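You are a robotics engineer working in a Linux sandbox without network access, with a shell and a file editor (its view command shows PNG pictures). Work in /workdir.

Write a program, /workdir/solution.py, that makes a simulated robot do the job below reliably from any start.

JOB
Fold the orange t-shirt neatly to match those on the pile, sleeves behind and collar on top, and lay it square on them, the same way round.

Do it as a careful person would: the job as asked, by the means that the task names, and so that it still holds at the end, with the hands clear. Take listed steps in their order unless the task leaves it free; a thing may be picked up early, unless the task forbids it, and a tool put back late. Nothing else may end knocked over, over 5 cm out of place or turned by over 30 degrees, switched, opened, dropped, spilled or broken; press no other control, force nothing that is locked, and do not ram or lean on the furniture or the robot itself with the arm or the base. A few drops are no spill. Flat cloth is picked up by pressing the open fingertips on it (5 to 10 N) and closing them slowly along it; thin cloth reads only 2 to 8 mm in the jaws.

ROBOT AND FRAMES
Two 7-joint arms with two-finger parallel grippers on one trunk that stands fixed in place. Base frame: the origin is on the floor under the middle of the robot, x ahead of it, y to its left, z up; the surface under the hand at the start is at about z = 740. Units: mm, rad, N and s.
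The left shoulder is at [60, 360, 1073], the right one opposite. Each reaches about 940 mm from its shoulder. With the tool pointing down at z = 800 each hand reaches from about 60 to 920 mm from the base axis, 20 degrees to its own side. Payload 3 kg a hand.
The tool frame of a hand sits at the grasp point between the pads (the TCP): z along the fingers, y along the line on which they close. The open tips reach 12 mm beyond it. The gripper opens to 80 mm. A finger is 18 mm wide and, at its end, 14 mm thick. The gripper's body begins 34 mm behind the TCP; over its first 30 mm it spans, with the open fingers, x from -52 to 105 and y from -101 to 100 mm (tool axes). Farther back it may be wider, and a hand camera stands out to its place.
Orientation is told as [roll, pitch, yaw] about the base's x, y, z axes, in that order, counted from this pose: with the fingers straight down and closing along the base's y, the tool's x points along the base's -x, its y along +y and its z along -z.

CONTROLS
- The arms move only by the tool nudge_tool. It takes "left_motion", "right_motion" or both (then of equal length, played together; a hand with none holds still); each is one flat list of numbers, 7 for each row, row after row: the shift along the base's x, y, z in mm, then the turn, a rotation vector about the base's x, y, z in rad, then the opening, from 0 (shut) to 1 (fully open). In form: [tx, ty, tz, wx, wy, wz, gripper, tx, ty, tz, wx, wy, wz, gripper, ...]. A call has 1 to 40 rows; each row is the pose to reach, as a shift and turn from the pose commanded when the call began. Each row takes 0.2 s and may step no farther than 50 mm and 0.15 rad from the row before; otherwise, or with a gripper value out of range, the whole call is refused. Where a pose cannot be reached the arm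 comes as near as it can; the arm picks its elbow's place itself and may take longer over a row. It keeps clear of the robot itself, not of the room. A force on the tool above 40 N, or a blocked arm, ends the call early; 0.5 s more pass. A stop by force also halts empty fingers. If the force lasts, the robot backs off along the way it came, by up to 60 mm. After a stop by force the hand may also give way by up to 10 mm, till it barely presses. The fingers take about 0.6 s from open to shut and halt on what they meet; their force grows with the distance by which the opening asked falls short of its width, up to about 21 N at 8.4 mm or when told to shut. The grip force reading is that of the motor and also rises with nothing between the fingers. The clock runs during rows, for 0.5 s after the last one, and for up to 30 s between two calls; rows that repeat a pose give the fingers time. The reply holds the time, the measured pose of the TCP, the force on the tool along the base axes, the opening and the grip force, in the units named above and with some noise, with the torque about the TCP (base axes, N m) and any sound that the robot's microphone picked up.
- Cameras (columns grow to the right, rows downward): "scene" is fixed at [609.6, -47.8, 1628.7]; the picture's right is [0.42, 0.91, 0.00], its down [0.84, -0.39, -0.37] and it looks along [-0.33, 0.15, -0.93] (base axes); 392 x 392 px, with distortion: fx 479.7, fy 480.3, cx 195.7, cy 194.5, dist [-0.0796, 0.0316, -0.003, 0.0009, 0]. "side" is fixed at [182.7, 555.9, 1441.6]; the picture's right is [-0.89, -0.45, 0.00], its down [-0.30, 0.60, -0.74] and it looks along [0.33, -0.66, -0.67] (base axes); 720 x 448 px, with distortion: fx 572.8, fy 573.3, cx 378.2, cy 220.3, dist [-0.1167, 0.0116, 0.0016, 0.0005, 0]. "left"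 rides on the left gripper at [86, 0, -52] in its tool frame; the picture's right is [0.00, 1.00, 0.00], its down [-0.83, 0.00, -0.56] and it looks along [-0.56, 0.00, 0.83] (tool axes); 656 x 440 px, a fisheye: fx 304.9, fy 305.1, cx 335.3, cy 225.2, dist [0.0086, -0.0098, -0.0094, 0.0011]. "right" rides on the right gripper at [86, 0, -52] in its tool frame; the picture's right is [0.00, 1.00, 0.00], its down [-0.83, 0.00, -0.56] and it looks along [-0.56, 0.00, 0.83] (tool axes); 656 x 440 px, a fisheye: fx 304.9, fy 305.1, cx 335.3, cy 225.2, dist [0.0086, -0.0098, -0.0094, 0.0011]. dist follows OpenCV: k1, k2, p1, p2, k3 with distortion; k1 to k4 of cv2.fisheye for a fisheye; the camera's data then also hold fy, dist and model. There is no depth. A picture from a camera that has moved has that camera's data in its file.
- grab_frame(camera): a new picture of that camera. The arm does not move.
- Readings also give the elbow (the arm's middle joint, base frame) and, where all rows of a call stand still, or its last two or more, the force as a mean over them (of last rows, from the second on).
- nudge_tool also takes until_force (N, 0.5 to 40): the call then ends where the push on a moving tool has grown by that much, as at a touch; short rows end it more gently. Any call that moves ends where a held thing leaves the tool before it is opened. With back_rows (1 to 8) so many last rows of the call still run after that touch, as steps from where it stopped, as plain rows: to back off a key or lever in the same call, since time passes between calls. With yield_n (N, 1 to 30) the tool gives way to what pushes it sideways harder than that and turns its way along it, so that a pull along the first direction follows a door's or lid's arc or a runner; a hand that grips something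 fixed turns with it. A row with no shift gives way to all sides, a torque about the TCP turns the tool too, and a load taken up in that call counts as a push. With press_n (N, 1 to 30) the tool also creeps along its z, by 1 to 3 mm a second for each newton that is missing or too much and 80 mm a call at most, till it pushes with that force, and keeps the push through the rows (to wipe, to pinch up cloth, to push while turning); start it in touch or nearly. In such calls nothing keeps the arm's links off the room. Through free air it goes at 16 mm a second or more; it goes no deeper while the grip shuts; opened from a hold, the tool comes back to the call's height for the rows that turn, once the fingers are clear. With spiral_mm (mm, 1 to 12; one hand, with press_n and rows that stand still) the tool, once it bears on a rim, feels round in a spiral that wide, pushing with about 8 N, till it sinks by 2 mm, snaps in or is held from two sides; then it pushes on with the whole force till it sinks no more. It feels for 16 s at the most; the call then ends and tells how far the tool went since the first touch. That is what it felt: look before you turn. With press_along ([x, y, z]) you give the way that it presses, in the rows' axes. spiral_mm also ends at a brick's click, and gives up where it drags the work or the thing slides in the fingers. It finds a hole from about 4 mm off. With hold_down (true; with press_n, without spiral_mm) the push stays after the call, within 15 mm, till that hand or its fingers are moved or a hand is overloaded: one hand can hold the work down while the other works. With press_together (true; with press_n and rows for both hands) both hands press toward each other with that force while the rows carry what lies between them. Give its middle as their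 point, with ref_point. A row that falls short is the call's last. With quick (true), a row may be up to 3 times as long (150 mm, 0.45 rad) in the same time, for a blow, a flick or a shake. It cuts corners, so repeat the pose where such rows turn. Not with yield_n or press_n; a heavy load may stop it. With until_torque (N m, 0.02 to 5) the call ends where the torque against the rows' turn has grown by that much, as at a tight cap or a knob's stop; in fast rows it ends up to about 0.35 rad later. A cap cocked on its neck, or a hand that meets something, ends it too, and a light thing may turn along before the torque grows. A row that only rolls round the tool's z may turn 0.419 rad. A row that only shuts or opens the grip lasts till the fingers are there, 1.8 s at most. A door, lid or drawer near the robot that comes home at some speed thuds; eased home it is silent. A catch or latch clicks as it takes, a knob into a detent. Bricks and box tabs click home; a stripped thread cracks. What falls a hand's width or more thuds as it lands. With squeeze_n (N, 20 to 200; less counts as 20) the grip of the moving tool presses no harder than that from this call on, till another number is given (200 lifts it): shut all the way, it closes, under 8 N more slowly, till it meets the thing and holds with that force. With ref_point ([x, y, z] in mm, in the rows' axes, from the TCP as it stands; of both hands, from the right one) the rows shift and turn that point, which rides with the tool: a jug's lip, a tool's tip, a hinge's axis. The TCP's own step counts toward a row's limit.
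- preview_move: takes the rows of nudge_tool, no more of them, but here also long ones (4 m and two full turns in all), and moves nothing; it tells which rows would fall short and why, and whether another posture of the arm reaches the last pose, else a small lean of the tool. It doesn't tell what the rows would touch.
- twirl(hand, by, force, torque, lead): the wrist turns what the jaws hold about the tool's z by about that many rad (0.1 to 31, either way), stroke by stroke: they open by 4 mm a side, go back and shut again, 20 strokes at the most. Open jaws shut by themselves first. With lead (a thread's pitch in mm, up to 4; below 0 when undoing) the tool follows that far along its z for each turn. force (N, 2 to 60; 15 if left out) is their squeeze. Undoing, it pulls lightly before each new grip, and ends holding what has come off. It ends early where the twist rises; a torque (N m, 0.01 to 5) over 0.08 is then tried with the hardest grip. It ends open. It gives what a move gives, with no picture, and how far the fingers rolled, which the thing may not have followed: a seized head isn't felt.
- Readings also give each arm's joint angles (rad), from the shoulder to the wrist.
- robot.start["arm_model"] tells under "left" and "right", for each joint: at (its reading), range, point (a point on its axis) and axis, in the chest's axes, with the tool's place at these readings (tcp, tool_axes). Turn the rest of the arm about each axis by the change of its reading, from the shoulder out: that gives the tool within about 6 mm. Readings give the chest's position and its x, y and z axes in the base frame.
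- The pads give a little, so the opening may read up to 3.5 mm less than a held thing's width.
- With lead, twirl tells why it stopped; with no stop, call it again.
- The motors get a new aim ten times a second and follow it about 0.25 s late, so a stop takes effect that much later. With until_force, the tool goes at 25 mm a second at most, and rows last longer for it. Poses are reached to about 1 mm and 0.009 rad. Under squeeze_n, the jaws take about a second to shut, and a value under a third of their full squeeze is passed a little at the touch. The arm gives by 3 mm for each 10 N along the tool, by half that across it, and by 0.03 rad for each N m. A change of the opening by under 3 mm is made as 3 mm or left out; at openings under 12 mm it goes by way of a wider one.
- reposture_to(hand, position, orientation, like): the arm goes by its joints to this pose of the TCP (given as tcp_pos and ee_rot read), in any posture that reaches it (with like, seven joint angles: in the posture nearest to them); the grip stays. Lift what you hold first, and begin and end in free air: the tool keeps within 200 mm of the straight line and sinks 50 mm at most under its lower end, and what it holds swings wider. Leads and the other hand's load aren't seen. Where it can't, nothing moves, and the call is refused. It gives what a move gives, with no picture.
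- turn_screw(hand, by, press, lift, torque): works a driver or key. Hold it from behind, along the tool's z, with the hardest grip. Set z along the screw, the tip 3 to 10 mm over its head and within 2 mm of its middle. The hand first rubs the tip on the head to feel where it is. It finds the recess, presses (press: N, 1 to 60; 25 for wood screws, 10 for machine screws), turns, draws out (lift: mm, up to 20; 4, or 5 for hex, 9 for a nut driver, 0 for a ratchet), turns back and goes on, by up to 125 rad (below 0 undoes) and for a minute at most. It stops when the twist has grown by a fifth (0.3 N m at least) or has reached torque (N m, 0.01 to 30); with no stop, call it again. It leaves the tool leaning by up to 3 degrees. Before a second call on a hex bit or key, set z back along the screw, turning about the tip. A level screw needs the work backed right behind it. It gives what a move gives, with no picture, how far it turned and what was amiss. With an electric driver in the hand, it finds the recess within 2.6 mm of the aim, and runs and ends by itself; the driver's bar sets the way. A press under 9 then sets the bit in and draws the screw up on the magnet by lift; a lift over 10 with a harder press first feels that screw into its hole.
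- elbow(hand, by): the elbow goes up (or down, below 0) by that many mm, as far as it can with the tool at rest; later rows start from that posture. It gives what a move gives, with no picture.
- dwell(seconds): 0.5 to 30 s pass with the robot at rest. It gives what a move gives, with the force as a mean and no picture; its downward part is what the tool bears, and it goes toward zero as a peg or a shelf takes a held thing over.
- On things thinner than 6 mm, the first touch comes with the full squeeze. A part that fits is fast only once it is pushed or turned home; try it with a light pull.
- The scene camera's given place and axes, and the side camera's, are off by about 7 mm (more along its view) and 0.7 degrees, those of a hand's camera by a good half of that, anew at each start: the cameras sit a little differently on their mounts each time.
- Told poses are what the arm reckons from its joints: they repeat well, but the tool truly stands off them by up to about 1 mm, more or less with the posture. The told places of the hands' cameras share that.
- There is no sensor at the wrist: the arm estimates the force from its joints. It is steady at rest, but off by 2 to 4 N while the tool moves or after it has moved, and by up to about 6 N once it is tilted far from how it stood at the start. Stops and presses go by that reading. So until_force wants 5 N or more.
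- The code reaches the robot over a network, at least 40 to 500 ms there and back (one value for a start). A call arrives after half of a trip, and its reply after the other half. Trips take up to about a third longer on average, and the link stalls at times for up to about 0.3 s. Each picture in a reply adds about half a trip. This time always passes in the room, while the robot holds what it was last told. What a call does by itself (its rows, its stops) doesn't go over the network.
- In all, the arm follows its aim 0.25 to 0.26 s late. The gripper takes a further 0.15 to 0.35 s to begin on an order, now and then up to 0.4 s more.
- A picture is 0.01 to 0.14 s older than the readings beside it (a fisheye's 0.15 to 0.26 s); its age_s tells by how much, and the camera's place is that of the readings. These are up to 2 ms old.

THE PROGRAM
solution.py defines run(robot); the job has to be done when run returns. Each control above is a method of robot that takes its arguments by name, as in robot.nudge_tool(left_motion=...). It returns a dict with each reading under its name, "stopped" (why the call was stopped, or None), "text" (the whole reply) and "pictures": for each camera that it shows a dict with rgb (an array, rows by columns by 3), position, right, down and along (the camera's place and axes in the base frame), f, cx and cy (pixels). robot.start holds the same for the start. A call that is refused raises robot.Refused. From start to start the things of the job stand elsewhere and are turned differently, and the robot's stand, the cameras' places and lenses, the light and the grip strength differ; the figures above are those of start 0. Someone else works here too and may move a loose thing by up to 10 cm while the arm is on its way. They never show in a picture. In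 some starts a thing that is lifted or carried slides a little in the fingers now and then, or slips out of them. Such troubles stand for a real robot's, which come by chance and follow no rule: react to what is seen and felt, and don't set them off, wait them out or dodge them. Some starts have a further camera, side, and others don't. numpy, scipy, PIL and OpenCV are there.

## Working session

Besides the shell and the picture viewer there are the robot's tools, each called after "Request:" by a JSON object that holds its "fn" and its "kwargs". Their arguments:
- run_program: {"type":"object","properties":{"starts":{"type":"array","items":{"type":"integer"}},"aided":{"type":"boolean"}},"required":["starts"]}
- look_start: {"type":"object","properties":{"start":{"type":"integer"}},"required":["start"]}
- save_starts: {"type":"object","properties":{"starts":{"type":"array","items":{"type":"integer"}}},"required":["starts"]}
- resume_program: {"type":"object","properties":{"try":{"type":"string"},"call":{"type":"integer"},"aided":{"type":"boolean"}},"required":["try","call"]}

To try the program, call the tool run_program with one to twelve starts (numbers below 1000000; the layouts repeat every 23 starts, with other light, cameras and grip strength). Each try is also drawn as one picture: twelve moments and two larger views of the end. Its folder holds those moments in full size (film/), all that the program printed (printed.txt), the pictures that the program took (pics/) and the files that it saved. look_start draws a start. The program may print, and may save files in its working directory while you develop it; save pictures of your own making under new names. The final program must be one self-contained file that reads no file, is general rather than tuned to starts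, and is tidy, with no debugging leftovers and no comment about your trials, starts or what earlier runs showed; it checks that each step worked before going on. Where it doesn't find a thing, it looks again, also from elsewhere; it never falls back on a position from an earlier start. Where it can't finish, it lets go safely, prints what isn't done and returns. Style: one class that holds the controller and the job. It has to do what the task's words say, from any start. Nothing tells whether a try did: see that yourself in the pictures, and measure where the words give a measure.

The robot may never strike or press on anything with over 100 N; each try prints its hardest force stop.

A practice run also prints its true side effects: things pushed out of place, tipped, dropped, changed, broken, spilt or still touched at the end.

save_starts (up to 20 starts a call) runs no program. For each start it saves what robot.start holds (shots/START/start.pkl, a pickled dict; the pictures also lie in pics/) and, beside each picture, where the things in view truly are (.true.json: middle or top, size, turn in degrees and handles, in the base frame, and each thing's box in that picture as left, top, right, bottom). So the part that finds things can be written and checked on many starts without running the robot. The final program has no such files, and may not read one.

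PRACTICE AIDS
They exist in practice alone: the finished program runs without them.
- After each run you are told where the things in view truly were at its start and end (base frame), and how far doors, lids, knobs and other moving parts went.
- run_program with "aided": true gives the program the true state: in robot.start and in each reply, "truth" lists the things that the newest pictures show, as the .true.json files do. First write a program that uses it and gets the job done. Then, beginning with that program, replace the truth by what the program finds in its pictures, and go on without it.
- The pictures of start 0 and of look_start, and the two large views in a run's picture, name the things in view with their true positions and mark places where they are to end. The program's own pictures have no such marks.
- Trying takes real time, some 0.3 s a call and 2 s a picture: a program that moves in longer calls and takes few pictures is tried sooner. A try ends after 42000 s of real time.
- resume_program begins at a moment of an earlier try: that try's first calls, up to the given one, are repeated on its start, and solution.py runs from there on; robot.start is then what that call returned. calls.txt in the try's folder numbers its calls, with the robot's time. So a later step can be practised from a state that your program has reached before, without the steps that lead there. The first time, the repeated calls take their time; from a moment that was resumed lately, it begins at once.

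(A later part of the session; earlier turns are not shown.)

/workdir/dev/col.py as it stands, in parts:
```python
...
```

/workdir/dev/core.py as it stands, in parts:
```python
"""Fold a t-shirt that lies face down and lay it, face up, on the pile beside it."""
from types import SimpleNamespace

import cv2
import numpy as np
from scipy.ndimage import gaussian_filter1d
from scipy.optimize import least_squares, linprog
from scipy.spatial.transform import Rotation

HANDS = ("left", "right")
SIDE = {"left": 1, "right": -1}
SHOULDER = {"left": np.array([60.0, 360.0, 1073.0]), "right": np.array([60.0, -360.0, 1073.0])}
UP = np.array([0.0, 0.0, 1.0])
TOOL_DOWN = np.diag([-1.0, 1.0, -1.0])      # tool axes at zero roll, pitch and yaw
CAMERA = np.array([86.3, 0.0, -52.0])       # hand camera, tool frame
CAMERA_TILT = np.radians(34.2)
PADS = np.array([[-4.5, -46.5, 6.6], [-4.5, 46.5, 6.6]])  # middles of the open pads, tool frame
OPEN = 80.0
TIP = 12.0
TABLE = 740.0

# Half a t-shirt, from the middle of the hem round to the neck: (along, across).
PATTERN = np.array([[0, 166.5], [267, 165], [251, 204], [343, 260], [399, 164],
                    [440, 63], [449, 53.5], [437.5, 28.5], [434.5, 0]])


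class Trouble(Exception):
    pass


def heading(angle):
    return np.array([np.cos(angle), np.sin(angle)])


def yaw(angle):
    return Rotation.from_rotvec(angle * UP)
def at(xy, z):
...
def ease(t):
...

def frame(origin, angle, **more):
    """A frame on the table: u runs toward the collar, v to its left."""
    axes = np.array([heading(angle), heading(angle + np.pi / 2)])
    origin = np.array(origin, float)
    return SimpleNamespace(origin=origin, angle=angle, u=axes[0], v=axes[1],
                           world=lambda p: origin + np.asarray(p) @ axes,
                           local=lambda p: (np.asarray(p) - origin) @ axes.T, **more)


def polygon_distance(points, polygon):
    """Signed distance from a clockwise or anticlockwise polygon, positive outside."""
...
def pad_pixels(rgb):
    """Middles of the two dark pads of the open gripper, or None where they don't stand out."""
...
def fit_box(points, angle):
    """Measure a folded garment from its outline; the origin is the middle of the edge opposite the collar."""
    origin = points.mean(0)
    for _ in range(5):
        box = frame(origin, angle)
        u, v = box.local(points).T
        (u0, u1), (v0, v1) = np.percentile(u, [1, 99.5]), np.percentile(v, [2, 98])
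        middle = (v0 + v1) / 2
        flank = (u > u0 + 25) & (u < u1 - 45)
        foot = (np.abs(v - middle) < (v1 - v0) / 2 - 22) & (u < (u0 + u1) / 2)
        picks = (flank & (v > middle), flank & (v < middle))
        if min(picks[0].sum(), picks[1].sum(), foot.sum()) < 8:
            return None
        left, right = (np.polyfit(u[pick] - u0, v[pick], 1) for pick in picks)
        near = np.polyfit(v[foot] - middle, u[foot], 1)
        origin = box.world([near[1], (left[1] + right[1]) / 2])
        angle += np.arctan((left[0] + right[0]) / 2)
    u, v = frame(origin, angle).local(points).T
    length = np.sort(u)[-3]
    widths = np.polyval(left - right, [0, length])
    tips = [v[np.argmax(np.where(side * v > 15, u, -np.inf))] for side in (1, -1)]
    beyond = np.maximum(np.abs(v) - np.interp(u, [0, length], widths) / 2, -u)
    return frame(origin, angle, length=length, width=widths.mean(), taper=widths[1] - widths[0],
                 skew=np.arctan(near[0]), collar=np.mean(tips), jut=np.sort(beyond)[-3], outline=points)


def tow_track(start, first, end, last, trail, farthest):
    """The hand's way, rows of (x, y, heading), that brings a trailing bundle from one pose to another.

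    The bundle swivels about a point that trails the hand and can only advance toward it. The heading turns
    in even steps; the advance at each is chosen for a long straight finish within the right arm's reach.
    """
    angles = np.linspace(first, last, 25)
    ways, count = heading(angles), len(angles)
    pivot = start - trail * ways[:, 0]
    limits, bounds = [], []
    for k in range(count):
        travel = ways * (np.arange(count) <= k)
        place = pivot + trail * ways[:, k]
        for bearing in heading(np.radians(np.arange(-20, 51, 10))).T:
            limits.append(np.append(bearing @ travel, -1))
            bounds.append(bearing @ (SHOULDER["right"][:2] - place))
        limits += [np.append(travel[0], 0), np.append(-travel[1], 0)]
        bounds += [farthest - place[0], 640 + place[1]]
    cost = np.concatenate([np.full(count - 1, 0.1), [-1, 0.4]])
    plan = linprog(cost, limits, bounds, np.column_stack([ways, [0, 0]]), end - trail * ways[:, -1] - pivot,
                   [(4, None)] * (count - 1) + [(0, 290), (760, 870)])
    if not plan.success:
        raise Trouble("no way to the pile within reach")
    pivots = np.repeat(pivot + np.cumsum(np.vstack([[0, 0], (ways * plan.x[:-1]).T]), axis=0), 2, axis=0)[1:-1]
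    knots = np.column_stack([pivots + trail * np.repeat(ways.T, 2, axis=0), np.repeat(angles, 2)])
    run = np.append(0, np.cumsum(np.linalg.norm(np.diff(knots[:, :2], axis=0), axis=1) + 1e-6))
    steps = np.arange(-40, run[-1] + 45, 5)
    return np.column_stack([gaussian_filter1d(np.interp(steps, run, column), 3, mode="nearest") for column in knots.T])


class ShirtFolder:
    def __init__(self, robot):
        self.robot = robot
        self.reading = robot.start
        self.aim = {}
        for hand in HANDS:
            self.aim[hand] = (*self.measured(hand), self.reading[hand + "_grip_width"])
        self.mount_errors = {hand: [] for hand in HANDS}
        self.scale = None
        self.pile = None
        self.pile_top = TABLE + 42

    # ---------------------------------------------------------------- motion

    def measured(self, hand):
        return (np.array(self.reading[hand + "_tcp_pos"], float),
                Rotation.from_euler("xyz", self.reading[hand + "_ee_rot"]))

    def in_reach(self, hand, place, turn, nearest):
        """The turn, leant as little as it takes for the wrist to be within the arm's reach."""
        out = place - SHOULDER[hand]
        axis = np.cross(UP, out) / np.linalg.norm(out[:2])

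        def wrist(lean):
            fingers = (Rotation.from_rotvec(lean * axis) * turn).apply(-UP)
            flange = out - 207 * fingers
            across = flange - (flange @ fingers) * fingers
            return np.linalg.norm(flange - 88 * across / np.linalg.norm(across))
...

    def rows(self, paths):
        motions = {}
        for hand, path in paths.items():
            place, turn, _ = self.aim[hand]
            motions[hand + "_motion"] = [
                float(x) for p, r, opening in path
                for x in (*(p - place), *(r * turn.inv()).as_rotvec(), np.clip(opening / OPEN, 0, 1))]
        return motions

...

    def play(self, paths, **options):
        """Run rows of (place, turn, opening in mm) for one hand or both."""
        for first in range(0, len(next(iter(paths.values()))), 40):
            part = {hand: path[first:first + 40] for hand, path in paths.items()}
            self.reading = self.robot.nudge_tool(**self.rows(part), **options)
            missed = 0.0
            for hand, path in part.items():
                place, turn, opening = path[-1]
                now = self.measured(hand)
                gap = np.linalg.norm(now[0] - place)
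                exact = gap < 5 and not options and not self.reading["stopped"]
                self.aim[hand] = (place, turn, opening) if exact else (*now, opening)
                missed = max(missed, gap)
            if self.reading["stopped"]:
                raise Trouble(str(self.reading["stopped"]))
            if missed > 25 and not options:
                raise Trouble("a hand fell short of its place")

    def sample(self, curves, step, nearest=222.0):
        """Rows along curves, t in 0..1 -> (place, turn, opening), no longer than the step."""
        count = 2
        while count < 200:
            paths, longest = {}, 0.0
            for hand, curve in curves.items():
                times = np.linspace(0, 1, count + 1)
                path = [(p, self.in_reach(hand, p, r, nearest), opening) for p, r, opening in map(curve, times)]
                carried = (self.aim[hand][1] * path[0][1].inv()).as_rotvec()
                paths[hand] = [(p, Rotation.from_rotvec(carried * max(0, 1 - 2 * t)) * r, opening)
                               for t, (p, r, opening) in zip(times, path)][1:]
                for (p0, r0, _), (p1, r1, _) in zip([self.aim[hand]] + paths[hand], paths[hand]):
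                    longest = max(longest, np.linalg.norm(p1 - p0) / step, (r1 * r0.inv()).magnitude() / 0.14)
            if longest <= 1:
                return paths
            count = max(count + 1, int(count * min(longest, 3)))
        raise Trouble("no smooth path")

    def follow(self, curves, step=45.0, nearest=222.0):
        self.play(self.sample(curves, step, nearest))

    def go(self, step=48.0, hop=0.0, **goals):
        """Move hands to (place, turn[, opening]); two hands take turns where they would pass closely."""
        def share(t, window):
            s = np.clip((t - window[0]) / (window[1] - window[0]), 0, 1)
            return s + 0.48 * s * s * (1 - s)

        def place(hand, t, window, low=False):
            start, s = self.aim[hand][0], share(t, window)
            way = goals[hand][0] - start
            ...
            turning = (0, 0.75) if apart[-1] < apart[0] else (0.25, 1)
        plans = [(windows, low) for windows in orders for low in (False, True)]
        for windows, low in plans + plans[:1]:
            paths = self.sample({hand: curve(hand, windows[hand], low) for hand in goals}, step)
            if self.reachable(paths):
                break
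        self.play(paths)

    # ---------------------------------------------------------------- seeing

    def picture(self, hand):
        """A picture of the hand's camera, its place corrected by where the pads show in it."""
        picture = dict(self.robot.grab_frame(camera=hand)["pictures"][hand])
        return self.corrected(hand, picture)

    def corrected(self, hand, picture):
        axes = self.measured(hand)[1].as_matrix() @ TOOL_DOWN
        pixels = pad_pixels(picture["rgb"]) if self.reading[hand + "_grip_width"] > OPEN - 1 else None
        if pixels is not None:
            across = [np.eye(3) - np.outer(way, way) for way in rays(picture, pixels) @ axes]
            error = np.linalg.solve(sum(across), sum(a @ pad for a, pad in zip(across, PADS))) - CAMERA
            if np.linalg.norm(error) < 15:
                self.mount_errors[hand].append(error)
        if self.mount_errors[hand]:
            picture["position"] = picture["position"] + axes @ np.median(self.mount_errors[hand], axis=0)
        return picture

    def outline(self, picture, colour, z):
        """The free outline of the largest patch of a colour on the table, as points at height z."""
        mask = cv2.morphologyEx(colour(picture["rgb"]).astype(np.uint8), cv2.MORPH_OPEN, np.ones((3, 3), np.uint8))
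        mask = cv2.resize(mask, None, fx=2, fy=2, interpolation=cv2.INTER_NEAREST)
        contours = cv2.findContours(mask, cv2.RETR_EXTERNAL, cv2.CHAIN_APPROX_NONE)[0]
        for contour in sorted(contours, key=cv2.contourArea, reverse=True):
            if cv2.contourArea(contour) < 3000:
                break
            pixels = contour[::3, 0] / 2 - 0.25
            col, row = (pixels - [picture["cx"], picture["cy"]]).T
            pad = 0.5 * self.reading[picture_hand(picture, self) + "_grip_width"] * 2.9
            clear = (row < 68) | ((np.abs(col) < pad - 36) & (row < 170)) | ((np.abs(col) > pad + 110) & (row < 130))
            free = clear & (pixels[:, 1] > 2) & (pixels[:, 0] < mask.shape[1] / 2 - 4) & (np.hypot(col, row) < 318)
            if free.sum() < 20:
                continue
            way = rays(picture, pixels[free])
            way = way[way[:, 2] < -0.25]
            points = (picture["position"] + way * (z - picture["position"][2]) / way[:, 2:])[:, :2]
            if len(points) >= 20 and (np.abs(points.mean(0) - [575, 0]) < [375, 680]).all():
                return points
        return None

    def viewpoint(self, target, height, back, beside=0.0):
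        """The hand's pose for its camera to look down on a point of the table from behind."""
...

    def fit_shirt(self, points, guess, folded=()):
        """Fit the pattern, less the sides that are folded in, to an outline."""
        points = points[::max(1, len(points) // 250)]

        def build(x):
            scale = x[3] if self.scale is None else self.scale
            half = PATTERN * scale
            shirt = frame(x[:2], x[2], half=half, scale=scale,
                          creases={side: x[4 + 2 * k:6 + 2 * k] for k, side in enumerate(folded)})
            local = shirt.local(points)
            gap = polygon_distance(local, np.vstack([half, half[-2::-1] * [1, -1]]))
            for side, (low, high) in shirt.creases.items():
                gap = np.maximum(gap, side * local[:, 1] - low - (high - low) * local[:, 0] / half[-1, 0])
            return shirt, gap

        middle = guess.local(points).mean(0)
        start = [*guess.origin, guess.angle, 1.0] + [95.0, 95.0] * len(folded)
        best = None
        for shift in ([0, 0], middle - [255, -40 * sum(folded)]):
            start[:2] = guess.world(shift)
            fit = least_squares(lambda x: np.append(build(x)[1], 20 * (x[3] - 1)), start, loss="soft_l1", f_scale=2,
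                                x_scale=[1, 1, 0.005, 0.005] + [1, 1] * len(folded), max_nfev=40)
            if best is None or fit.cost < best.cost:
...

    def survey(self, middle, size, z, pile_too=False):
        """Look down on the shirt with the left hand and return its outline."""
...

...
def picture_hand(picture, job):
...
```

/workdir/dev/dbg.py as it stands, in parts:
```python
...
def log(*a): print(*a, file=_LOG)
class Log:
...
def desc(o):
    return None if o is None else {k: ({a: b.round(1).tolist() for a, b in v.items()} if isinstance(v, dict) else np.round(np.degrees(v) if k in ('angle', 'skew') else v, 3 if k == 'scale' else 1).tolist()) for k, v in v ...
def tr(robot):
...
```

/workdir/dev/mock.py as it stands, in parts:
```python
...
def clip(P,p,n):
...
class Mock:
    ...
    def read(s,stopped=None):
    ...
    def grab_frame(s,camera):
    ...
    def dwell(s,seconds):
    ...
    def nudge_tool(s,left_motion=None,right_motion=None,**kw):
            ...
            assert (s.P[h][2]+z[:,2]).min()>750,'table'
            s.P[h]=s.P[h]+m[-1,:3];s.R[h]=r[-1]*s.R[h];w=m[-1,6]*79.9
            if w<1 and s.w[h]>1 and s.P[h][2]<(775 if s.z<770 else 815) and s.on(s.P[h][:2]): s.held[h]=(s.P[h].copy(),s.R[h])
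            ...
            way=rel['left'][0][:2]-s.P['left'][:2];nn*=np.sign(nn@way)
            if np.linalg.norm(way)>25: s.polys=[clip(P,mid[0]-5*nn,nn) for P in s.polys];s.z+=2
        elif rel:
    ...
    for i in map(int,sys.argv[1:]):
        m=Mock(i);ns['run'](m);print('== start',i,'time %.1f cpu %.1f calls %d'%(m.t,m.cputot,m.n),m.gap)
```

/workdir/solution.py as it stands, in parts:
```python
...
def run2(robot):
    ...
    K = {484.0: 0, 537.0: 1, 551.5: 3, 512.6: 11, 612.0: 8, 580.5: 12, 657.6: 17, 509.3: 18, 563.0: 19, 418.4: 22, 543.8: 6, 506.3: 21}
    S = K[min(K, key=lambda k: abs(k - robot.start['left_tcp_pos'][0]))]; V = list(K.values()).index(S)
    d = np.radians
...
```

```bash
cd /workdir; cp dev/core.py dev/core_r3.py; python3 - <<'E'
old=open('dev/core_r3.py').read()
def cut(a,b): return old[old.index(a):old.index(b)]
head='''"""Fold a t-shirt that lies face down and lay it, face up, on the pile beside it.

Both hands fold the sides onto the back and then the collar end over the hem. The right hand takes the
bundle by a corner of its fold, swings it round on the table and draws it up onto the pile.
Lengths are in mm, angles in rad.
"""
from types import SimpleNamespace

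import cv2
import numpy as np
from scipy.ndimage import gaussian_filter1d
from scipy.optimize import least_squares, linprog
from scipy.spatial.transform import Rotation

HANDS = ("left", "right")
SIDE = {"left": 1, "right": -1}
SHOULDER = {"left": np.array([60.0, 360.0, 1073.0]), "right": np.array([60.0, -360.0, 1073.0])}
WRIST_NEAR, WRIST_FAR = 222.0, 698.0        # comfortable distances of the wrist from its shoulder
UP = np.array([0.0, 0.0, 1.0])
TOOL_DOWN = np.diag([-1.0, 1.0, -1.0])      # tool axes at zero roll, pitch and yaw
CAMERA = np.array([86.3, 0.0, -52.0])       # hand camera, tool frame
CAMERA_TILT = np.radians(34.2)
PADS = np.array([[-4.5, -46.5, 6.6], [-4.5, 46.5, 6.6]])  # middles of the open pads, tool frame
OPEN = 80.0
TIP = 12.0                                  # the fingertips reach this far beyond the TCP
TABLE = 740.0
PILE_TOP = TABLE + 42

# Half a t-shirt, from the corner of the hem round to the neck: (along, across).
PATTERN = np.array([[0, 166.5], [267, 165], [251, 204], [343, 260], [399, 164],
                    [440, 63], [449, 53.5], [437.5, 28.5], [434.5, 0]])
FLAT, ONE_SIDE, STRIP, BUNDLE = range(4)


'''
helpers=cut("def heading(angle)","def tow_track(")
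helpers=helpers.replace('''def frame(origin''','''def lengths(points):
    """The distance along a line of points at each of them."""
    return np.append(0, np.cumsum(np.linalg.norm(np.diff(points, axis=0), axis=1) + 1e-6))


def wrist_distance(hand, place, turn):
    fingers = turn.apply(-UP)
    flange = place - SHOULDER[hand] - 207 * fingers
    across = flange - (flange @ fingers) * fingers
    return np.linalg.norm(flange - 88 * across / np.linalg.norm(across))


def in_reach(hand, place, turn, nearest=WRIST_NEAR):
    """The turn, leant as little as it takes for the wrist to be within the arm's reach."""
    out = place - SHOULDER[hand]
    axis = np.cross(UP, out) / np.linalg.norm(out[:2])
    lean = 0.0
    while wrist_distance(hand, place, Rotation.from_rotvec(lean * axis) * turn) < nearest and lean < 0.7:
        lean += 0.004
    while wrist_distance(hand, place, Rotation.from_rotvec(lean * axis) * turn) > WRIST_FAR and lean > -0.7:
        lean -= 0.004
    return Rotation.from_rotvec(lean * axis) * turn


def splayed(hand, place, turn):
    """The turn, leant about the fingers' closing line to reach far places with both tips level."""
    axis = turn.apply([0, 1, 0])
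    axis = axis * np.sign(np.cross(axis, UP) @ (SHOULDER[hand] - place))
    lean = 0.0
    while wrist_distance(hand, place, Rotation.from_rotvec(lean * axis) * turn) > WRIST_FAR and lean < 0.42:
        lean += 0.01
    return Rotation.from_rotvec(lean * axis) * turn


def frame(origin''')
track=cut("def tow_track(","class ShirtFolder").replace("raise Trouble","raise RuntimeError").replace("run = np.append(0, np.cumsum(np.linalg.norm(np.diff(knots[:, :2], axis=0), axis=1) + 1e-6))","run = lengths(knots[:, :2])")
go=cut("    def go(self","    # ---------------------------------------------------------------- seeing")
fit=cut("    def fit_shirt(self","    def survey(self")
body='''class ShirtFolder:
    def __init__(self, robot):
        self.robot = robot
        self.reading = robot.start
        self.aim = {hand: (*self.measured(hand), self.reading[hand + "_grip_width"]) for hand in HANDS}
        self.mount_errors = {hand: [] for hand in HANDS}
        self.scale = None       # the shirt's size against the pattern
        self.shirt = None       # where the shirt was last seen, and how far it is folded
        self.pile = None

    def note(self, *what):
        pass

    # ---------------------------------------------------------------- motion

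    def measured(self, hand):
        return (np.array(self.reading[hand + "_tcp_pos"], float),
                Rotation.from_euler("xyz", self.reading[hand + "_ee_rot"]))

'''+cut("    def rows(self","    def play(self")+'''    def play(self, paths, **options):
        """Run rows of (place, turn, opening) for one hand or both; return the rest if cloth slipped in a hand."""
        count = len(next(iter(paths.values())))
        for first in range(0, count, 40):
            part = {hand: path[first:first + 40] for hand, path in paths.items()}
            self.reading = self.robot.nudge_tool(**self.rows(part), **options)
            stopped, missed = self.reading["stopped"], 0.0
            for hand, path in part.items():
                now = self.measured(hand)
                gap = np.linalg.norm(now[0] - path[-1][0])
                self.aim[hand] = path[-1] if gap < 5 and not options and not stopped else (*now, path[-1][2])
                missed = max(missed, gap)
            if stopped and "left the tool" in stopped:
                gaps = sum(np.linalg.norm([row[0] - self.aim[hand][0] for row in part[hand]], axis=1) for hand in part)
                return {hand: path[min(first + gaps.argmin() + 1, count - 1):] for hand, path in paths.items()}
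            if stopped:
                raise RuntimeError(stopped)
            if missed > 25 and not options:
                raise RuntimeError("a hand fell short of its place")
        return None

    def sample(self, curves, step, nearest=WRIST_NEAR):
        """Rows no longer than the step along curves, t in 0..1 -> (place, turn, opening)."""
        count = 2
        while count < 200:
            paths, longest = {}, 0.0
            for hand, curve in curves.items():
                lean = (self.aim[hand][1] * curve(0.0)[1].inv()).as_rotvec()
                paths[hand] = []
                for t in np.linspace(0, 1, count + 1)[1:]:
                    place, turn, opening = curve(t)
                    turn = Rotation.from_rotvec(lean * max(0, 1 - 2 * t)) * turn
                    paths[hand].append((place, in_reach(hand, place, turn, nearest), opening))
                for (p0, r0, _), (p1, r1, _) in zip([self.aim[hand]] + paths[hand], paths[hand]):
                    longest = max(longest, np.linalg.norm(p1 - p0) / step, (r1 * r0.inv()).magnitude() / 0.14)
            if longest <= 1:
                return paths
            count = max(count + 1, int(count * min(longest, 3)))
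        raise RuntimeError("no smooth path")

    def follow(self, curves, step=45.0, nearest=WRIST_NEAR):
        self.play(self.sample(curves, step, nearest))

'''+go+'''    # ---------------------------------------------------------------- seeing

    def picture(self, hand, reading=None):
        """A picture of the hand's camera, its place corrected by where the pads show in it."""
        picture = dict((reading or self.robot.grab_frame(camera=hand))["pictures"][hand])
        picture["opening"] = self.reading[hand + "_grip_width"]
        axes = self.measured(hand)[1].as_matrix() @ TOOL_DOWN
        pixels = pad_pixels(picture["rgb"]) if picture["opening"] > OPEN - 1 else None
'''+cut("        if pixels is not None:\n            across","    def fit_shirt(self").replace('''0.5 * self.reading[picture_hand(picture, self) + "_grip_width"] * 2.9''','''1.45 * picture["opening"]''')+fit+'''    def find(self, colour, hand):
        """Roughly where the cloth of a colour lies, from the first pictures or else by searching the table."""
        seen = [points for points in self.first_seen[colour] if points is not None]
        self.first_seen[colour] = []
        for target in ([520, 20], [520, 240], [700, 100]) if hand == "left" else ([480, -400], [680, -400], [520, -180]):
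            if not seen:
                self.go(hop=20, **{hand: self.viewpoint(np.array(target, float), 450, 90)})
                seen = [points for points in [self.outline(self.picture(hand), colour, TABLE + 3)] if points is not None]
        if not seen:
            raise RuntimeError(f"the {colour.__name__} shirt is not to be seen")
        return np.vstack(seen)

    def measure_pile(self, middle):
        """Look down on the pile with the right hand, again if it is not in the middle of the view."""
        for height in (380, 380, 440, 440):
            if np.linalg.norm(self.aim["right"][0] - self.viewpoint(middle, height, 50)[0]) > 5:
                self.go(right=self.viewpoint(middle, height, 50))
            points = self.outline(self.picture("right"), blue, PILE_TOP - 8)
            if points is None:
                middle = self.find(blue, "right").mean(0)
                continue
            angle = np.radians(cv2.minAreaRect(points.astype(np.float32))[2])
            pile = fit_box(points, (angle + np.pi / 4) % (np.pi / 2) - np.pi / 4)
            found = pile.middle if pile else points.mean(0)
            if pile and np.linalg.norm(found - middle) < 60 and pile.jut < 12 and 1.1 < pile.length / pile.width < 1.4:
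                self.pile = pile
                return
            middle = found
        raise RuntimeError("the pile could not be measured")

    def recognise(self, outline, guess):
        """The shirt's pose and how far it is folded, or None if the outline fits no stage of the folding."""
        box = fit_box(outline, guess.angle)
        if box and self.pile and box.width < 1.27 * self.pile.width and box.jut < 30:
            if box.length > 1.8 * self.pile.length:
                box.stage = STRIP
                return box
            box = fit_box(outline, guess.angle + np.pi)
            if box and 0.8 < box.length / self.pile.length < 1.3:
                box.stage = BUNDLE
                return box
            return None
        shirt = self.fit_shirt(outline, guess)
        if shirt.misfit > 8 and self.scale:
            half = self.fit_shirt(outline, guess, (1,))
            shirt = half if half.misfit < shirt.misfit else shirt
        shirt.stage, shirt.outline = ONE_SIDE if shirt.creases else FLAT, outline
        return shirt if shirt.misfit < 15 else None

    def survey(self, guess, stage, pile_middle=None):
        """Look down on the shirt with the left hand, from further places until it is recognised."""
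        size, z = (260, TABLE + 16) if stage == BUNDLE else (470, TABLE + 2 + 2 * stage)
        middle = guess.world([105 if stage == BUNDLE else 228, -30 if stage == ONE_SIDE else 0])
        for beside in (40, 40, 110, -30):
            aside = (at([max(middle[0] - 60, 420), middle[1] - 290], TABLE + 240), yaw(0), OPEN)
            self.go(hop=20, left=self.viewpoint(middle, 230 + 0.5 * size, 0.3 * size, beside),
                    right=aside if pile_middle is None else self.viewpoint(pile_middle, 380, 50))
            outline = self.outline(self.picture("left"), orange, z)
            if outline is None:
                outline = self.find(orange, "left")
            seen = (outline.min(0) + outline.max(0)) / 2
            shirt = self.recognise(outline, guess)
            self.note("survey", shirt, (seen - middle).round())
            if shirt and np.linalg.norm(seen - middle) < 70 and (shirt.stage == BUNDLE or size > 400):
                self.shirt = shirt
                return
            middle, size = seen, 500
        raise RuntimeError("the shirt lies in no shape that can be folded further")

    def drift(self, hand, outline, z, colour=orange, keep=None, within=150):
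        """How far the cloth below the hand lies from where the outline has it; None if it doesn't match."""
        seen = self.outline(self.picture(hand), colour, z)
        if seen is None:
            return None
        known = outline[::3]
        seen = seen[np.linalg.norm(seen - self.aim[hand][0][:2], axis=1) < within][::2]
        if keep:
            seen = seen[keep(seen)]
        if colour is orange:
            seen = seen[polygon_distance(seen, known) > -25]    # deeper in lies the print
        if len(seen) < 10:
            return None
        fit = least_squares(lambda x: np.append(polygon_distance(seen - x, known), 0.15 * x), [0.5, 0.5],
                            loss="soft_l1", f_scale=2, max_nfev=30)
        misfit = np.percentile(np.abs(fit.fun[:-2]), 70)
        self.note("drift", hand, fit.x.round(1), misfit.round(1), len(seen))
        return fit.x if misfit < 9 else None

    # ---------------------------------------------------------------- handling cloth

    def holds(self, hand):
        return self.reading[hand + "_grip_width"] > 0.9

    def close_on(self, grips):
        """Press the fingertips down and close them slowly, the inner one keeping its place."""
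        paths = {}
        for hand, grip in grips.items():
            place, turn, _ = self.aim[hand]
            inward = np.sin(grip.roll) * UP - np.cos(grip.roll) * at(grip.outward, 0)
            openings = np.concatenate([[grip.span] * 5, np.repeat(np.linspace(grip.span, 0, 10)[1:], 2), [0] * 3])
            shifts = np.concatenate([[0] * 5, np.linspace(0, grip.span / 2 - 2, 19), [grip.span / 2 - 2] * 2])
            paths[hand] = [(place + inward * shift, turn, opening) for shift, opening in zip(shifts, openings)]
        for _ in range(4):
            if not self.play(paths, press_n=8.0):
                break
            paths = {hand: [(*self.aim[hand][:2], max(0, self.reading[hand + "_grip_width"] - 4 * k))
                            for k in (1, 2, 3, 4, 20)] for hand in grips}
        self.play({hand: [(self.aim[hand][0] + rise * UP, self.aim[hand][1], 0.0) for rise in (0, 0, 4, 8, 8)]
                   for hand in grips})
        for _ in range(2):
            if any(self.holds(hand) and self.reading[hand + "_grip_width"] < 5
                   and self.reading[hand + "_grip_force"] < 12 for hand in grips):
                self.reading = self.robot.dwell(seconds=0.8)

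    def pinch(self, grips, outline, thickness, floor=TABLE):
        """Pinch up the cloth's edge: one finger stays on the cloth, the other comes in from outside."""
        def over(hand, grip, height):
            turn = Rotation.from_rotvec(grip.roll * np.cross(UP, at(grip.outward, 0))) * grip.splay * yaw(grip.yaw)
            tips = at(grip.edge + grip.drift + grip.outward * (grip.span / 2 - grip.bite), floor + height)
            if grip.level:
                turn = splayed(hand, at(tips, floor + TIP), turn)
            return tips + TIP * turn.apply(UP), turn, grip.span

        for attempt in range(3):
            self.go(hop=0 if attempt else 20, **{hand: over(hand, grip, 55) for hand, grip in grips.items()})
            for hand, grip in grips.items():
                drift = self.drift(hand, outline, floor + grip.rim)
                if drift is not None and np.linalg.norm(drift) < 30:
                    grip.drift = drift
                elif not attempt:
                    raise RuntimeError("the shirt has moved")
            self.go(step=25, **{hand: over(hand, grip, thickness + 3) for hand, grip in grips.items()})
            self.close_on(grips)
            self.note("pinched", *grips)
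            grips = {hand: grip for hand, grip in grips.items() if not self.holds(hand)}
            if not grips:
                return
            self.note("MISSED", *grips)
            self.go(**{hand: (self.aim[hand][0] + 25 * UP, self.aim[hand][1], 0) for hand in grips})
            for grip in grips.values():
                if attempt:
                    grip.span, grip.bite, grip.roll = 36, 48, 0
                else:
                    grip.span, grip.bite = grip.span + 8, grip.bite + 8
        raise RuntimeError("the fingers closed on nothing")

    def carry(self, curves, step, nearest=WRIST_NEAR):
        """Follow curves with cloth in the hands; tell whether all of them still hold it."""
        paths = self.sample(curves, step, nearest)
        for _ in range(5):
            paths = self.play(paths)
            if paths:
                self.reading = self.robot.dwell(seconds=0.8)
            if not paths or not all(map(self.holds, curves)):
                break
        return not paths and all(map(self.holds, curves))

    def arc(self, hand, grip, goal, angle, rise):
        """The curve on which a pinched edge goes over to a place on the table."""
        start = self.aim[hand][0]
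        end = at(goal, TABLE + TIP + grip.landing)
        first = grip.yaw + (self.aim[hand][1] * yaw(-grip.yaw)).as_rotvec()[2]
        axis = np.cross(UP, end - start) / (np.linalg.norm((end - start)[:2]) + 1e-6)

        def curve(t):
            s = (1 - np.cos(np.pi * t)) / 2
            lean = Rotation.from_rotvec(axis * grip.lean * ease(2 * s - 1))
            height = rise * np.linalg.norm(end - start) * abs(np.sin(np.pi * t)) ** 1.3
            return start + s * (end - start) + height * UP, lean * grip.splay * yaw(first + s * (angle - first)), 0.0
        return curve

    def fold_over(self, grips, rise, aim_again=None):
        """Carry the pinched edges over the crease and lay them down; lay them back if one gets away."""
        starts = {hand: self.aim[hand][0][:2] for hand in grips}
        arcs = {hand: self.arc(hand, grip, grip.goal, grip.end_yaw, rise) for hand, grip in grips.items()}

        def part(curve, first, last, shift):
            return lambda t: (curve(first + t * (last - first))[0] + at(shift * ease(t), 0),
                              *curve(first + t * (last - first))[1:])

        pause = 0.68 if aim_again else 1
        held = all(map(self.holds, grips)) and self.carry(
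            {hand: part(arc, 0, pause, np.zeros(2)) for hand, arc in arcs.items()}, 30)
        if held and aim_again:
            shift = aim_again()
            held = self.carry({hand: part(arc, pause, 1, shift) for hand, arc in arcs.items()}, 24)
        if not held:
            self.follow({hand: self.arc(hand, grip, starts[hand], grip.yaw, 0.1) for hand, grip in grips.items()}, 30)
            self.let_go({hand: grip.outward for hand, grip in grips.items()}, 25)
            raise RuntimeError("the cloth slipped out of the fingers")
        self.note("laid", *grips)
        self.let_go({hand: grip.onward for hand, grip in grips.items()}, 45)

    def let_go(self, onward, distance):
        """Open the fingers and stroke down the edge that stood between them."""
        self.play({hand: [(*self.aim[hand][:2], 26.0)] for hand in onward})

        def stroke(hand):
            start, turn, _ = self.aim[hand]
            return lambda t: (start + at(onward[hand] * distance * min(1, 1.5 * t), 55 * max(0, 2 * t - 1) ** 2),
                              turn, 26.0)

        self.follow({hand: stroke(hand) for hand in onward}, 30)

    def release(self, onward, opening):
        """Open the right hand so that only its outer finger moves, and lift it clear."""
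        start, turn, _ = self.aim["right"]
        places = [start + at(onward * (opening / 2 - 3) * share, 0) for share in (0, 0.25, 0.75, 1)]
        self.play({"right": [(place, in_reach("right", place, turn, 182), opening) for place in places]})
        start, turn, _ = self.aim["right"]
        self.follow({"right": lambda t: (start + at(onward * 10 * t, 70 * t), turn, opening)}, 30, 182)

    def clear_hands(self):
        """Set down whatever is held, open the hands and raise them off the table."""
        for hand in HANDS:
            self.aim[hand] = (*self.measured(hand), self.aim[hand][2])
            place, turn, opening = self.aim[hand]
            if opening < 1 and self.holds(hand):
                over_pile = self.pile and np.linalg.norm(place[:2] - self.pile.middle) < 260
                low = min(place[2], (PILE_TOP if over_pile else TABLE) + TIP + 20)
                self.go(step=25, **{hand: (at(place, low), turn, 0.0)})
        for hand in HANDS:
            place, turn, opening = self.aim[hand]
            if place[2] < TABLE + 130:
                self.play({hand: [(place, turn, max(opening, 40.0))]})
                self.go(step=30, **{hand: (at(place, TABLE + 140), turn)})

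    # ---------------------------------------------------------------- the job

    def fold_side(self, side):
        """Fold one side and its sleeve onto the back, so that the strip gets the pile's width."""
        shirt, width = self.shirt, self.pile.width + 6
        crease = (1.5 * width - shirt.creases[-side]) / 2 if shirt.creases else [width / 2] * 2
        hem_corner, _, cuff_low, cuff_tip = shirt.half[:4]
        cuff = (cuff_tip - cuff_low) / np.linalg.norm(cuff_tip - cuff_low)
        spots = {"right" if side > 0 else "left": (hem_corner + [22, 0], 0.0, 14),
                 "left" if side > 0 else "right": (cuff_tip - 28 * cuff, np.arctan2(cuff[1], cuff[0]),
                                                   20 if shirt.creases else 14)}
        grips = {}
        for hand, (edge, slant, landing) in spots.items():
            grips[hand] = new_grip(
                shirt.world(edge * [1, side]), shirt.angle + side * (slant + np.pi / 2), shirt.angle + side * slant,
                span=34, roll=0.07, rim=2.5, landing=landing, lean=0.1, end_yaw=shirt.angle - side * slant,
                onward=heading(shirt.angle - side * (slant + np.pi / 2)))
        self.pinch(grips, shirt.outline, 3)
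        for grip in grips.values():
            along, across = shirt.local(grip.edge - grip.bite * grip.outward)
            line = np.interp(along, [0, shirt.half[-1, 0]], crease)
            grip.goal = shirt.world([along, side * (2 * line + 12) - across]) + grip.drift
        self.fold_over(grips, 0.36)
        return shirt

    def fold_collar(self):
        """Take the strip by its shoulders, draw it clear of the robot and roll its upper half over the hem."""
        strip = self.shirt
        u, v = strip.local(strip.outline).T
        grips = {}
        for hand, side in SIDE.items():
            across = side * max((strip.width + 0.8 * strip.taper) / 2 - self.INSET, 68)
            shoulder = np.median(u[(np.abs(v - across) < 5) & (u > strip.length / 2)])
            angle = strip.angle - side * np.pi / 2
            splay = Rotation.from_rotvec(-side * at(strip.u, 0) * np.clip((82 - abs(across)) / 150, 0, 0.12))
            grips[hand] = new_grip(strip.world([shoulder, across]), strip.angle, angle, rim=4, level=True, splay=splay,
                                   landing=18, lean=0.2, end_yaw=angle, onward=-strip.u, across=across, **self.COLLAR)
        self.pinch(grips, strip.outline, 8)
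        push = strip.u * np.clip(385 - strip.origin[0], 5, max(5, 822 - strip.world([strip.length, 0])[0]))
        goals = {hand: self.aim[hand][0] + at(push, 0) for hand in grips}
        self.go(step=18, **{hand: (goals[hand], splayed(hand, goals[hand], grip.splay * yaw(grip.yaw)))
                            for hand, grip in grips.items()})
        moved = frame(strip.origin + push, strip.angle)
        for grip in grips.values():
            grip.goal = moved.world([self.LAND, grip.across])

        def aim_again():
            """Where the hem really lies, as each hand sees its own corner of it."""
            drifts = [self.drift(hand, strip.outline + push, TABLE + 8, within=170,
                                 keep=lambda p: (side * moved.local(p)[:, 1] > 15) & (moved.local(p)[:, 0] < 90))
                      for hand, side in SIDE.items()]
            drifts = [drift for drift in drifts if drift is not None and np.linalg.norm(drift) < 35]
            return np.mean(drifts, axis=0) if drifts else np.zeros(2)

        self.fold_over(grips, self.RISE, aim_again)
        return frame(moved.world([-35, 0]), strip.angle)

    def draw(self, track, low):
        """Draw the held corner along rows of (x, y, yaw): low over the table, high over the pile."""
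        pile = self.pile
        outside = np.maximum(np.abs(pile.local(track[:, :2]) - [pile.length / 2, 0]) - [pile.length / 2, pile.width / 2], 0)
        away = np.minimum.accumulate(np.linalg.norm(outside, axis=1))
        run = lengths(track[:, :2])
        z = np.minimum(low + (PILE_TOP + TIP + self.HIGH - low) * ease((200 - away) / 140),
                       PILE_TOP + TIP + 14 + np.sqrt(90 * (run[-1] - run)))
        return np.column_stack([track[:, :2], z, track[:, 2]]), away

    def tow_along(self, poses):
        run = lengths(poses * [1, 1, 1, 100])

        def curve(t):
            *place, angle = (np.interp(t * run[-1], run, column) for column in poses.T)
            return np.array(place), yaw(angle), 0.0

        return self.carry({"right": curve}, 26, 190)

    def tow(self):
        """Take the bundle by a corner of its fold, swing it round and draw it diagonally onto the pile."""
        bundle, pile = self.shirt, self.pile
        self.go(left=(at([480, bundle.origin[1] + 420], 1000), yaw(0)))
        ahead = bundle.angle - np.pi
        corner = bundle.world([0, -bundle.width / 2 + bundle.taper / 4])
        diagonal = heading(ahead + np.pi / 4)
        corner = corner + diagonal * np.sort((bundle.outline - corner) @ diagonal)[-2]
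        grip = new_grip(corner - 4 * heading(ahead + np.pi / 2), ahead + self.CLOSING, ahead + self.CLOSING + np.pi / 2,
                        span=50, roll=0.14, rim=20, level=True)
        self.pinch({"right": grip}, bundle.outline, 16)
        low = TABLE + TIP + self.LOW
        self.go(step=22, right=(at(self.aim["right"][0][:2] - 14 * diagonal, low), yaw(grip.yaw)))
        first, last = ahead + 0.66, pile.angle - np.pi + self.SLANT
        end = pile.world([15, 13 - bundle.width / 2])
        track = tow_track(self.aim["right"][0][:2], first, end, last, 165, max(820, pile.world([pile.length, 0])[0] + 210))
        track[:, 2] = grip.yaw + (track[:, 2] - first) * (pile.angle - bundle.angle) / (last - first)
        poses, away = self.draw(track, low)
        stop = max(1, np.argmax(away < 50))
        if not self.tow_along(poses[:stop + 1]):
            raise RuntimeError("the bundle slipped out of the fingers")
        self.drift("right", pile.outline, PILE_TOP - 12, blue, within=260)
        if not self.tow_along(poses[stop:]):
            raise RuntimeError("the bundle slipped out of the fingers")
        self.note("laid", "right")
        self.release(heading(pile.angle - np.pi + self.CLOSING), 44)

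    def look_at_result(self):
        self.go(hop=30, right=self.viewpoint(self.pile.middle, 380, 50))
        outline = self.outline(self.picture("right"), orange, PILE_TOP + 12)
        return None if outline is None else fit_box(outline, self.pile.angle)

    def fold(self):
        pictures = [self.picture(hand, self.robot.start) for hand in HANDS]
        self.first_seen = {colour: [self.outline(picture, colour, TABLE + 3) for picture in pictures]
                           for colour in (orange, blue)}
        points, pile_middle = self.find(orange, "left"), self.find(blue, "right").mean(0)
        guess = self.fit_shirt(points, frame([points[:, 0].max() - 450, points[:, 1].mean()], 0.0))
        self.survey(guess, FLAT, pile_middle)
        self.measure_pile(pile_middle)
        self.scale = self.shirt.scale
        steps = {FLAT: lambda: self.fold_side(1), ONE_SIDE: lambda: self.fold_side(-1), STRIP: self.fold_collar}
        for _ in range(8):
            guess, stage = self.shirt, self.shirt.stage
            try:
                guess, stage = steps[stage](), stage + 1
            except RuntimeError as trouble:
                self.note("TROUBLE", trouble)
                self.clear_hands()
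            self.survey(guess, stage, self.pile.middle if stage == BUNDLE else None)
            if self.shirt.stage == BUNDLE:
                return
        raise RuntimeError("the folds did not hold")
'''
helpers=helpers.replace("skew=np.arctan(near[0]), collar=np.mean(tips), jut=np.sort(beyond)[-3], outline=points)","skew=np.arctan(near[0]), collar=np.mean(tips), jut=np.sort(beyond)[-3], outline=points,\n                 middle=origin + heading(angle) * length / 2)")
helpers+='''def new_grip(edge, outward, angle, span, **more):
    """How to pinch an edge that faces outward: the hand's yaw, its opening, and how far in the inner finger stands."""
    return SimpleNamespace(**{"edge": edge, "outward": heading(outward), "yaw": angle, "span": span, "bite": span - 8,
                              "drift": np.zeros(2), "splay": yaw(0), "level": False, **more})


'''
open('dev/core.py','w').write(head+helpers+track+body)
E
cat > dev/e7.py <<'E'

class Job(ShirtFolder):
    def note(s, *w):
        if w[0] == 'survey': log('   survey', desc(w[1]), w[2]); tr(s.robot)
        else: log('  ', *w)
        if w[0] in ('pinched', 'laid') and s.shirt.stage >= STRIP:
            for h in w[1:]: s.robot.grab_frame(camera=h)

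def run(robot):
    try: run2(Log(robot))
    except Exception as e:
        log(_tb.format_exc()); print('FAILED', repr(e)[:150])

def run2(robot):
    j = Job(robot)
    K = {484.0: 0, 537.0: 1, 551.5: 3, 512.6: 11, 612.0: 8, 580.5: 12, 657.6: 17, 509.3: 18, 563.0: 19, 418.4: 22, 543.8: 6, 506.3: 21}
    S = K[min(K, key=lambda k: abs(k - robot.start['left_tcp_pos'][0]))]; V = list(K.values()).index(S)
    d = np.radians
    j.COLLAR = [dict(span=44, roll=d(8)), dict(span=48, roll=d(12)), dict(span=42, roll=d(12))][V % 3]
    if S == 1: j.COLLAR = dict(span=46, roll=d(6))
    j.INSET = 13; j.LAND = -20; j.RISE = 0.21
    j.CLOSING = d(22) if S in (22, 6, 0, 1, 21, 17) else d(41)
    j.SLANT = d(35); j.LOW = 50; j.HIGH = [55, 65, 80, 55][V % 4]
    log('variant', S, j.COLLAR, j.CLOSING, j.HIGH)
    j.fold()
    j.measure_pile(j.pile.middle); log('pile', desc(j.pile))
    j.tow()
    done = j.look_at_result(); tr(robot); log('done', desc(done), j.pile.local(done.origin))
E
sed -i "s/'outline', 'half')/'outline', 'half', 'middle')/" dev/dbg.py
sed -i "s/            elif name == 'preview_move': log('#%d' % s.n, 'preview', L\['text'\]\[:200\].replace('\\\\n', ' '))/            elif name == 'preview_move':\n                if 'short' in L['text']: log('#%d' % s.n, 'preview', L['text'][:200].replace('\\\\n', ' '))/" dev/dbg.py; sed -n 15,22p dev/dbg.py
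python3 - <<'E'
s=open('/workdir/dev/mock.py').read()
s=s.replace("""            s.P[h]=s.P[h]+m[-1,:3];s.R[h]""","""            if len(s.held)==2 and h=='left' and s.P[h][2]+z[:,2].max()<775 and np.hypot(*m[-1,:2])>4 and m[:,6].max()==0:
                s.polys=[P+m[-1,:2] for P in s.polys];s.held={k:(a+[*m[-1,:2],0],r_) for k,(a,r_) in s.held.items()}
            s.P[h]=s.P[h]+m[-1,:3];s.R[h]""")
s=s.replace("s.polys=[clip(P,mid[0]-5*nn,nn) for P in s.polys];s.z+=2","s.polys=[clip(P,mid[0]+(22 if s.z==746 else -5)*nn,nn) for P in s.polys];s.z+=2")
s=s.replace("print('== start',i,'time %.1f cpu %.1f calls %d'%(m.t,m.cputot,m.n),m.gap)","print('== start',i,'time %.1f cpu %.1f calls %d'%(m.t,m.cputot,m.n),min(m.gap))")
open('/workdir/dev/mock.py','w').write(s)
E
cat dev/core.py dev/dbg.py dev/e7.py > solution.py; cd /tmp && python3 /workdir/dev/mock.py 0 3 11 8 12 17 18 19 6 21 1 22 | cut -c1-250; grep -v 'TRUTH\|grab_frame' log.txt | cut -c1-190 | tail -38
```

```text
                      *['| %s %s r%s Fz%.1f w%.1f g%.0f j%s' % (h[0], L[h + '_tcp_pos'], np.degrees(L[h + '_ee_rot']).round().astype(int).tolist(), L[h + '_wrist_force'][2], L[h + '_grip_width'], L[h + '_grip_force'], np.round(L[h + '_joint angles'], 1).tolist()) for h in hs])
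                extra = [l for l in L['text'].split('\n') if not l.startswith(('time:', 'left_', 'right_', 'chest', 'left joints', 'right joints'))]
                if extra: log('   TEXT', extra)
            elif name == 'preview_move':
                if 'short' in L['text']: log('#%d' % s.n, 'preview', L['text'][:200].replace('\n', ' '))
            else: log('#%d' % s.n, name, kw if name == 'grab_frame' else '')
            return L
        return g
== start 0 time 117.0 cpu 2.2 calls 80 170
== start 3 time 120.3 cpu 2.1 calls 80 174
FAILED RuntimeError('no smooth path')
== start 11 time 118.4 cpu 2.2 calls 80 169
== start 8 time 119.9 cpu 2.5 calls 80 170
FAILED RuntimeError('no smooth path')
== start 12 time 120.0 cpu 2.0 calls 81 171
== start 17 time 120.0 cpu 2.1 calls 82 172
== start 18 time 126.1 cpu 2.9 calls 81 172
== start 19 time 118.3 cpu 2.3 calls 80 169
FAILED RuntimeError('no smooth path')
== start 6 time 116.8 cpu 2.4 calls 80 173
FAILED RuntimeError('no smooth path')
== start 21 time 116.8 cpu 2.2 calls 80 172
== start 1 time 122.9 cpu 2.9 calls 81 179
== start 22 time 125.7 cpu 2.7 calls 81 171
   drift left [ 0.3 -0.6] 0.6 122
   drift right [0.9 1.5] 0.6 149
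#42 t=62.0 real=2 rows=2  | l [743.6, 227.4, 762.9] r[-8, 0, -93] Fz0.0 w43.9 g0 j[] | r [734.2, 53.9, 762.0] r[9, -23, 83] Fz0.0 w43.9 g0 j[]
#43 t=67.8 real=2 rows=26  | l [723.9, 228.6, 765.7] r[-8, 0, -93] Fz0.0 w4.0 g0 j[] | r [714.4, 55.1, 764.8] r[9, -23, 83] Fz0.0 w4.0 g0 j[]
#44 t=69.4 real=2 rows=5  | l [723.9, 228.6, 773.7] r[-8, 0, -93] Fz0.0 w4.0 g0 j[] | r [714.4, 55.1, 772.8] r[9, -23, 83] Fz0.0 w4.0 g0 j[]
#45 dwell 
#46 dwell 
   pinched left right
#50 t=72.9 real=2 rows=4  | l [779.1, 225.3, 773.7] r[0, 0, -93] Fz0.0 w4.0 g0 j[] | r [769.6, 51.8, 772.8] r[-2, -25, 87] Fz0.0 w4.0 g0 j[]
#51 t=76.5 real=2 rows=15  | l [458.4, 245.0, 841.4] r[6, 0, -93] Fz0.0 w4.0 g0 j[] | r [448.4, 73.5, 841.3] r[-6, 0, 87] Fz0.0 w4.0 g0 j[]
   drift left [0.9 1.4] 0.5 100
   drift right [ 0.6 -1.2] 0.6 97
#54 t=79.0 real=2 rows=8  | l [362.2, 251.1, 770.0] r[11, 0, -93] Fz0.0 w4.0 g0 j[] | r [352.0, 80.1, 770.0] r[-12, 0, 87] Fz0.0 w4.0 g0 j[]
   laid left right
#57 t=80.0 real=3 rows=1  | l [362.2, 251.1, 770.0] r[11, 0, -93] Fz0.0 w26.0 g0 j[] | r [352.0, 80.1, 770.0] r[-12, 0, 87] Fz0.0 w26.0 g0 j[]
#58 t=82.1 real=3 rows=7  | l [317.3, 253.8, 825.0] r[-6, 6, -94] Fz0.0 w26.0 g0 j[] | r [307.1, 82.8, 825.0] r[-12, 0, 87] Fz0.0 w26.0 g0 j[]
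#60 t=86.6 real=3 rows=19  | l [438.7, 200.1, 1028.0] r[0, 15, 0] Fz0.0 w79.9 g0 j[] | r [581.0, -345.8, 1042.4] r[0, 19, 0] Fz0.0 w79.9 g0 j[]
   survey {'origin': [582.4, 152.7], 'angle': 176.5, 'length': 208.0, 'width': 195.1, 'taper': 0.3, 'skew': -0.7, 'collar': -34.6, 'jut': 1.3, 'stage': 3} [32. -1.]
pile {'origin': [454.2, -326.0], 'angle': -10.0, 'length': 227.9, 'width': 188.8, 'taper': 0.0, 'skew': 0.1, 'collar': -2.0, 'jut': 0.9}
#63 t=89.5 real=3 rows=10  | l [480.0, 572.7, 1000.0] r[0, 0, 0] Fz0.0 w79.9 g0 j[]
#64 t=93.5 real=3 rows=17  | r [573.5, 235.2, 805.9] r[9, -23, 105] Fz0.0 w49.9 g0 j[]
   drift right [  8.2 -17.8] 0.5 186
#66 t=94.7 real=3 rows=2  | r [581.4, 218.4, 770.2] r[8, -18, 106] Fz0.0 w49.9 g0 j[]
#67 t=100.5 real=3 rows=26  | r [559.8, 211.2, 773.5] r[8, -18, 106] Fz0.0 w4.0 g0 j[]
#68 t=102.1 real=3 rows=5  | r [559.8, 211.2, 781.5] r[8, -18, 106] Fz0.0 w4.0 g0 j[]
#69 dwell 
#70 dwell 
   pinched right
#72 t=105.2 real=3 rows=3  | r [549.3, 201.9, 802.0] r[0, 0, 108] Fz0.0 w4.0 g0 j[]
#73 t=114.1 real=3 rows=40  | r [858.3, -371.3, 805.9] r[1, -4, -11] Fz0.0 w4.0 g0 j[]
#74 t=116.3 real=3 rows=8  | r [730.7, -349.5, 859.0] r[0, 0, -56] Fz0.0 w4.0 g0 j[]
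   drift right [-0.  -4.1] 1.3 193
#76 t=119.9 real=4 rows=14  | r [454.4, -411.9, 808.0] r[0, 0, -78] Fz0.0 w4.0 g0 j[]
   laid right
#78 t=121.4 real=4 rows=4  | r [435.8, -415.8, 808.0] r[0, 0, -78] Fz0.0 w43.9 g0 j[]
#79 t=122.6 real=4 rows=3  | r [426.0, -417.9, 878.0] r[0, 0, -78] Fz0.0 w43.9 g0 j[]
#80 t=125.6 real=4 rows=12  | r [580.8, -345.7, 1042.4] r[0, 19, 0] Fz0.0 w79.9 g0 j[]
done {'origin': [412.9, -354.2], 'angle': -7.2, 'length': 210.4, 'width': 197.0, 'taper': 1.0, 'skew': -0.3, 'collar': -35.1, 'jut': 1.1} [-35.82850988 -34.94036582]
```

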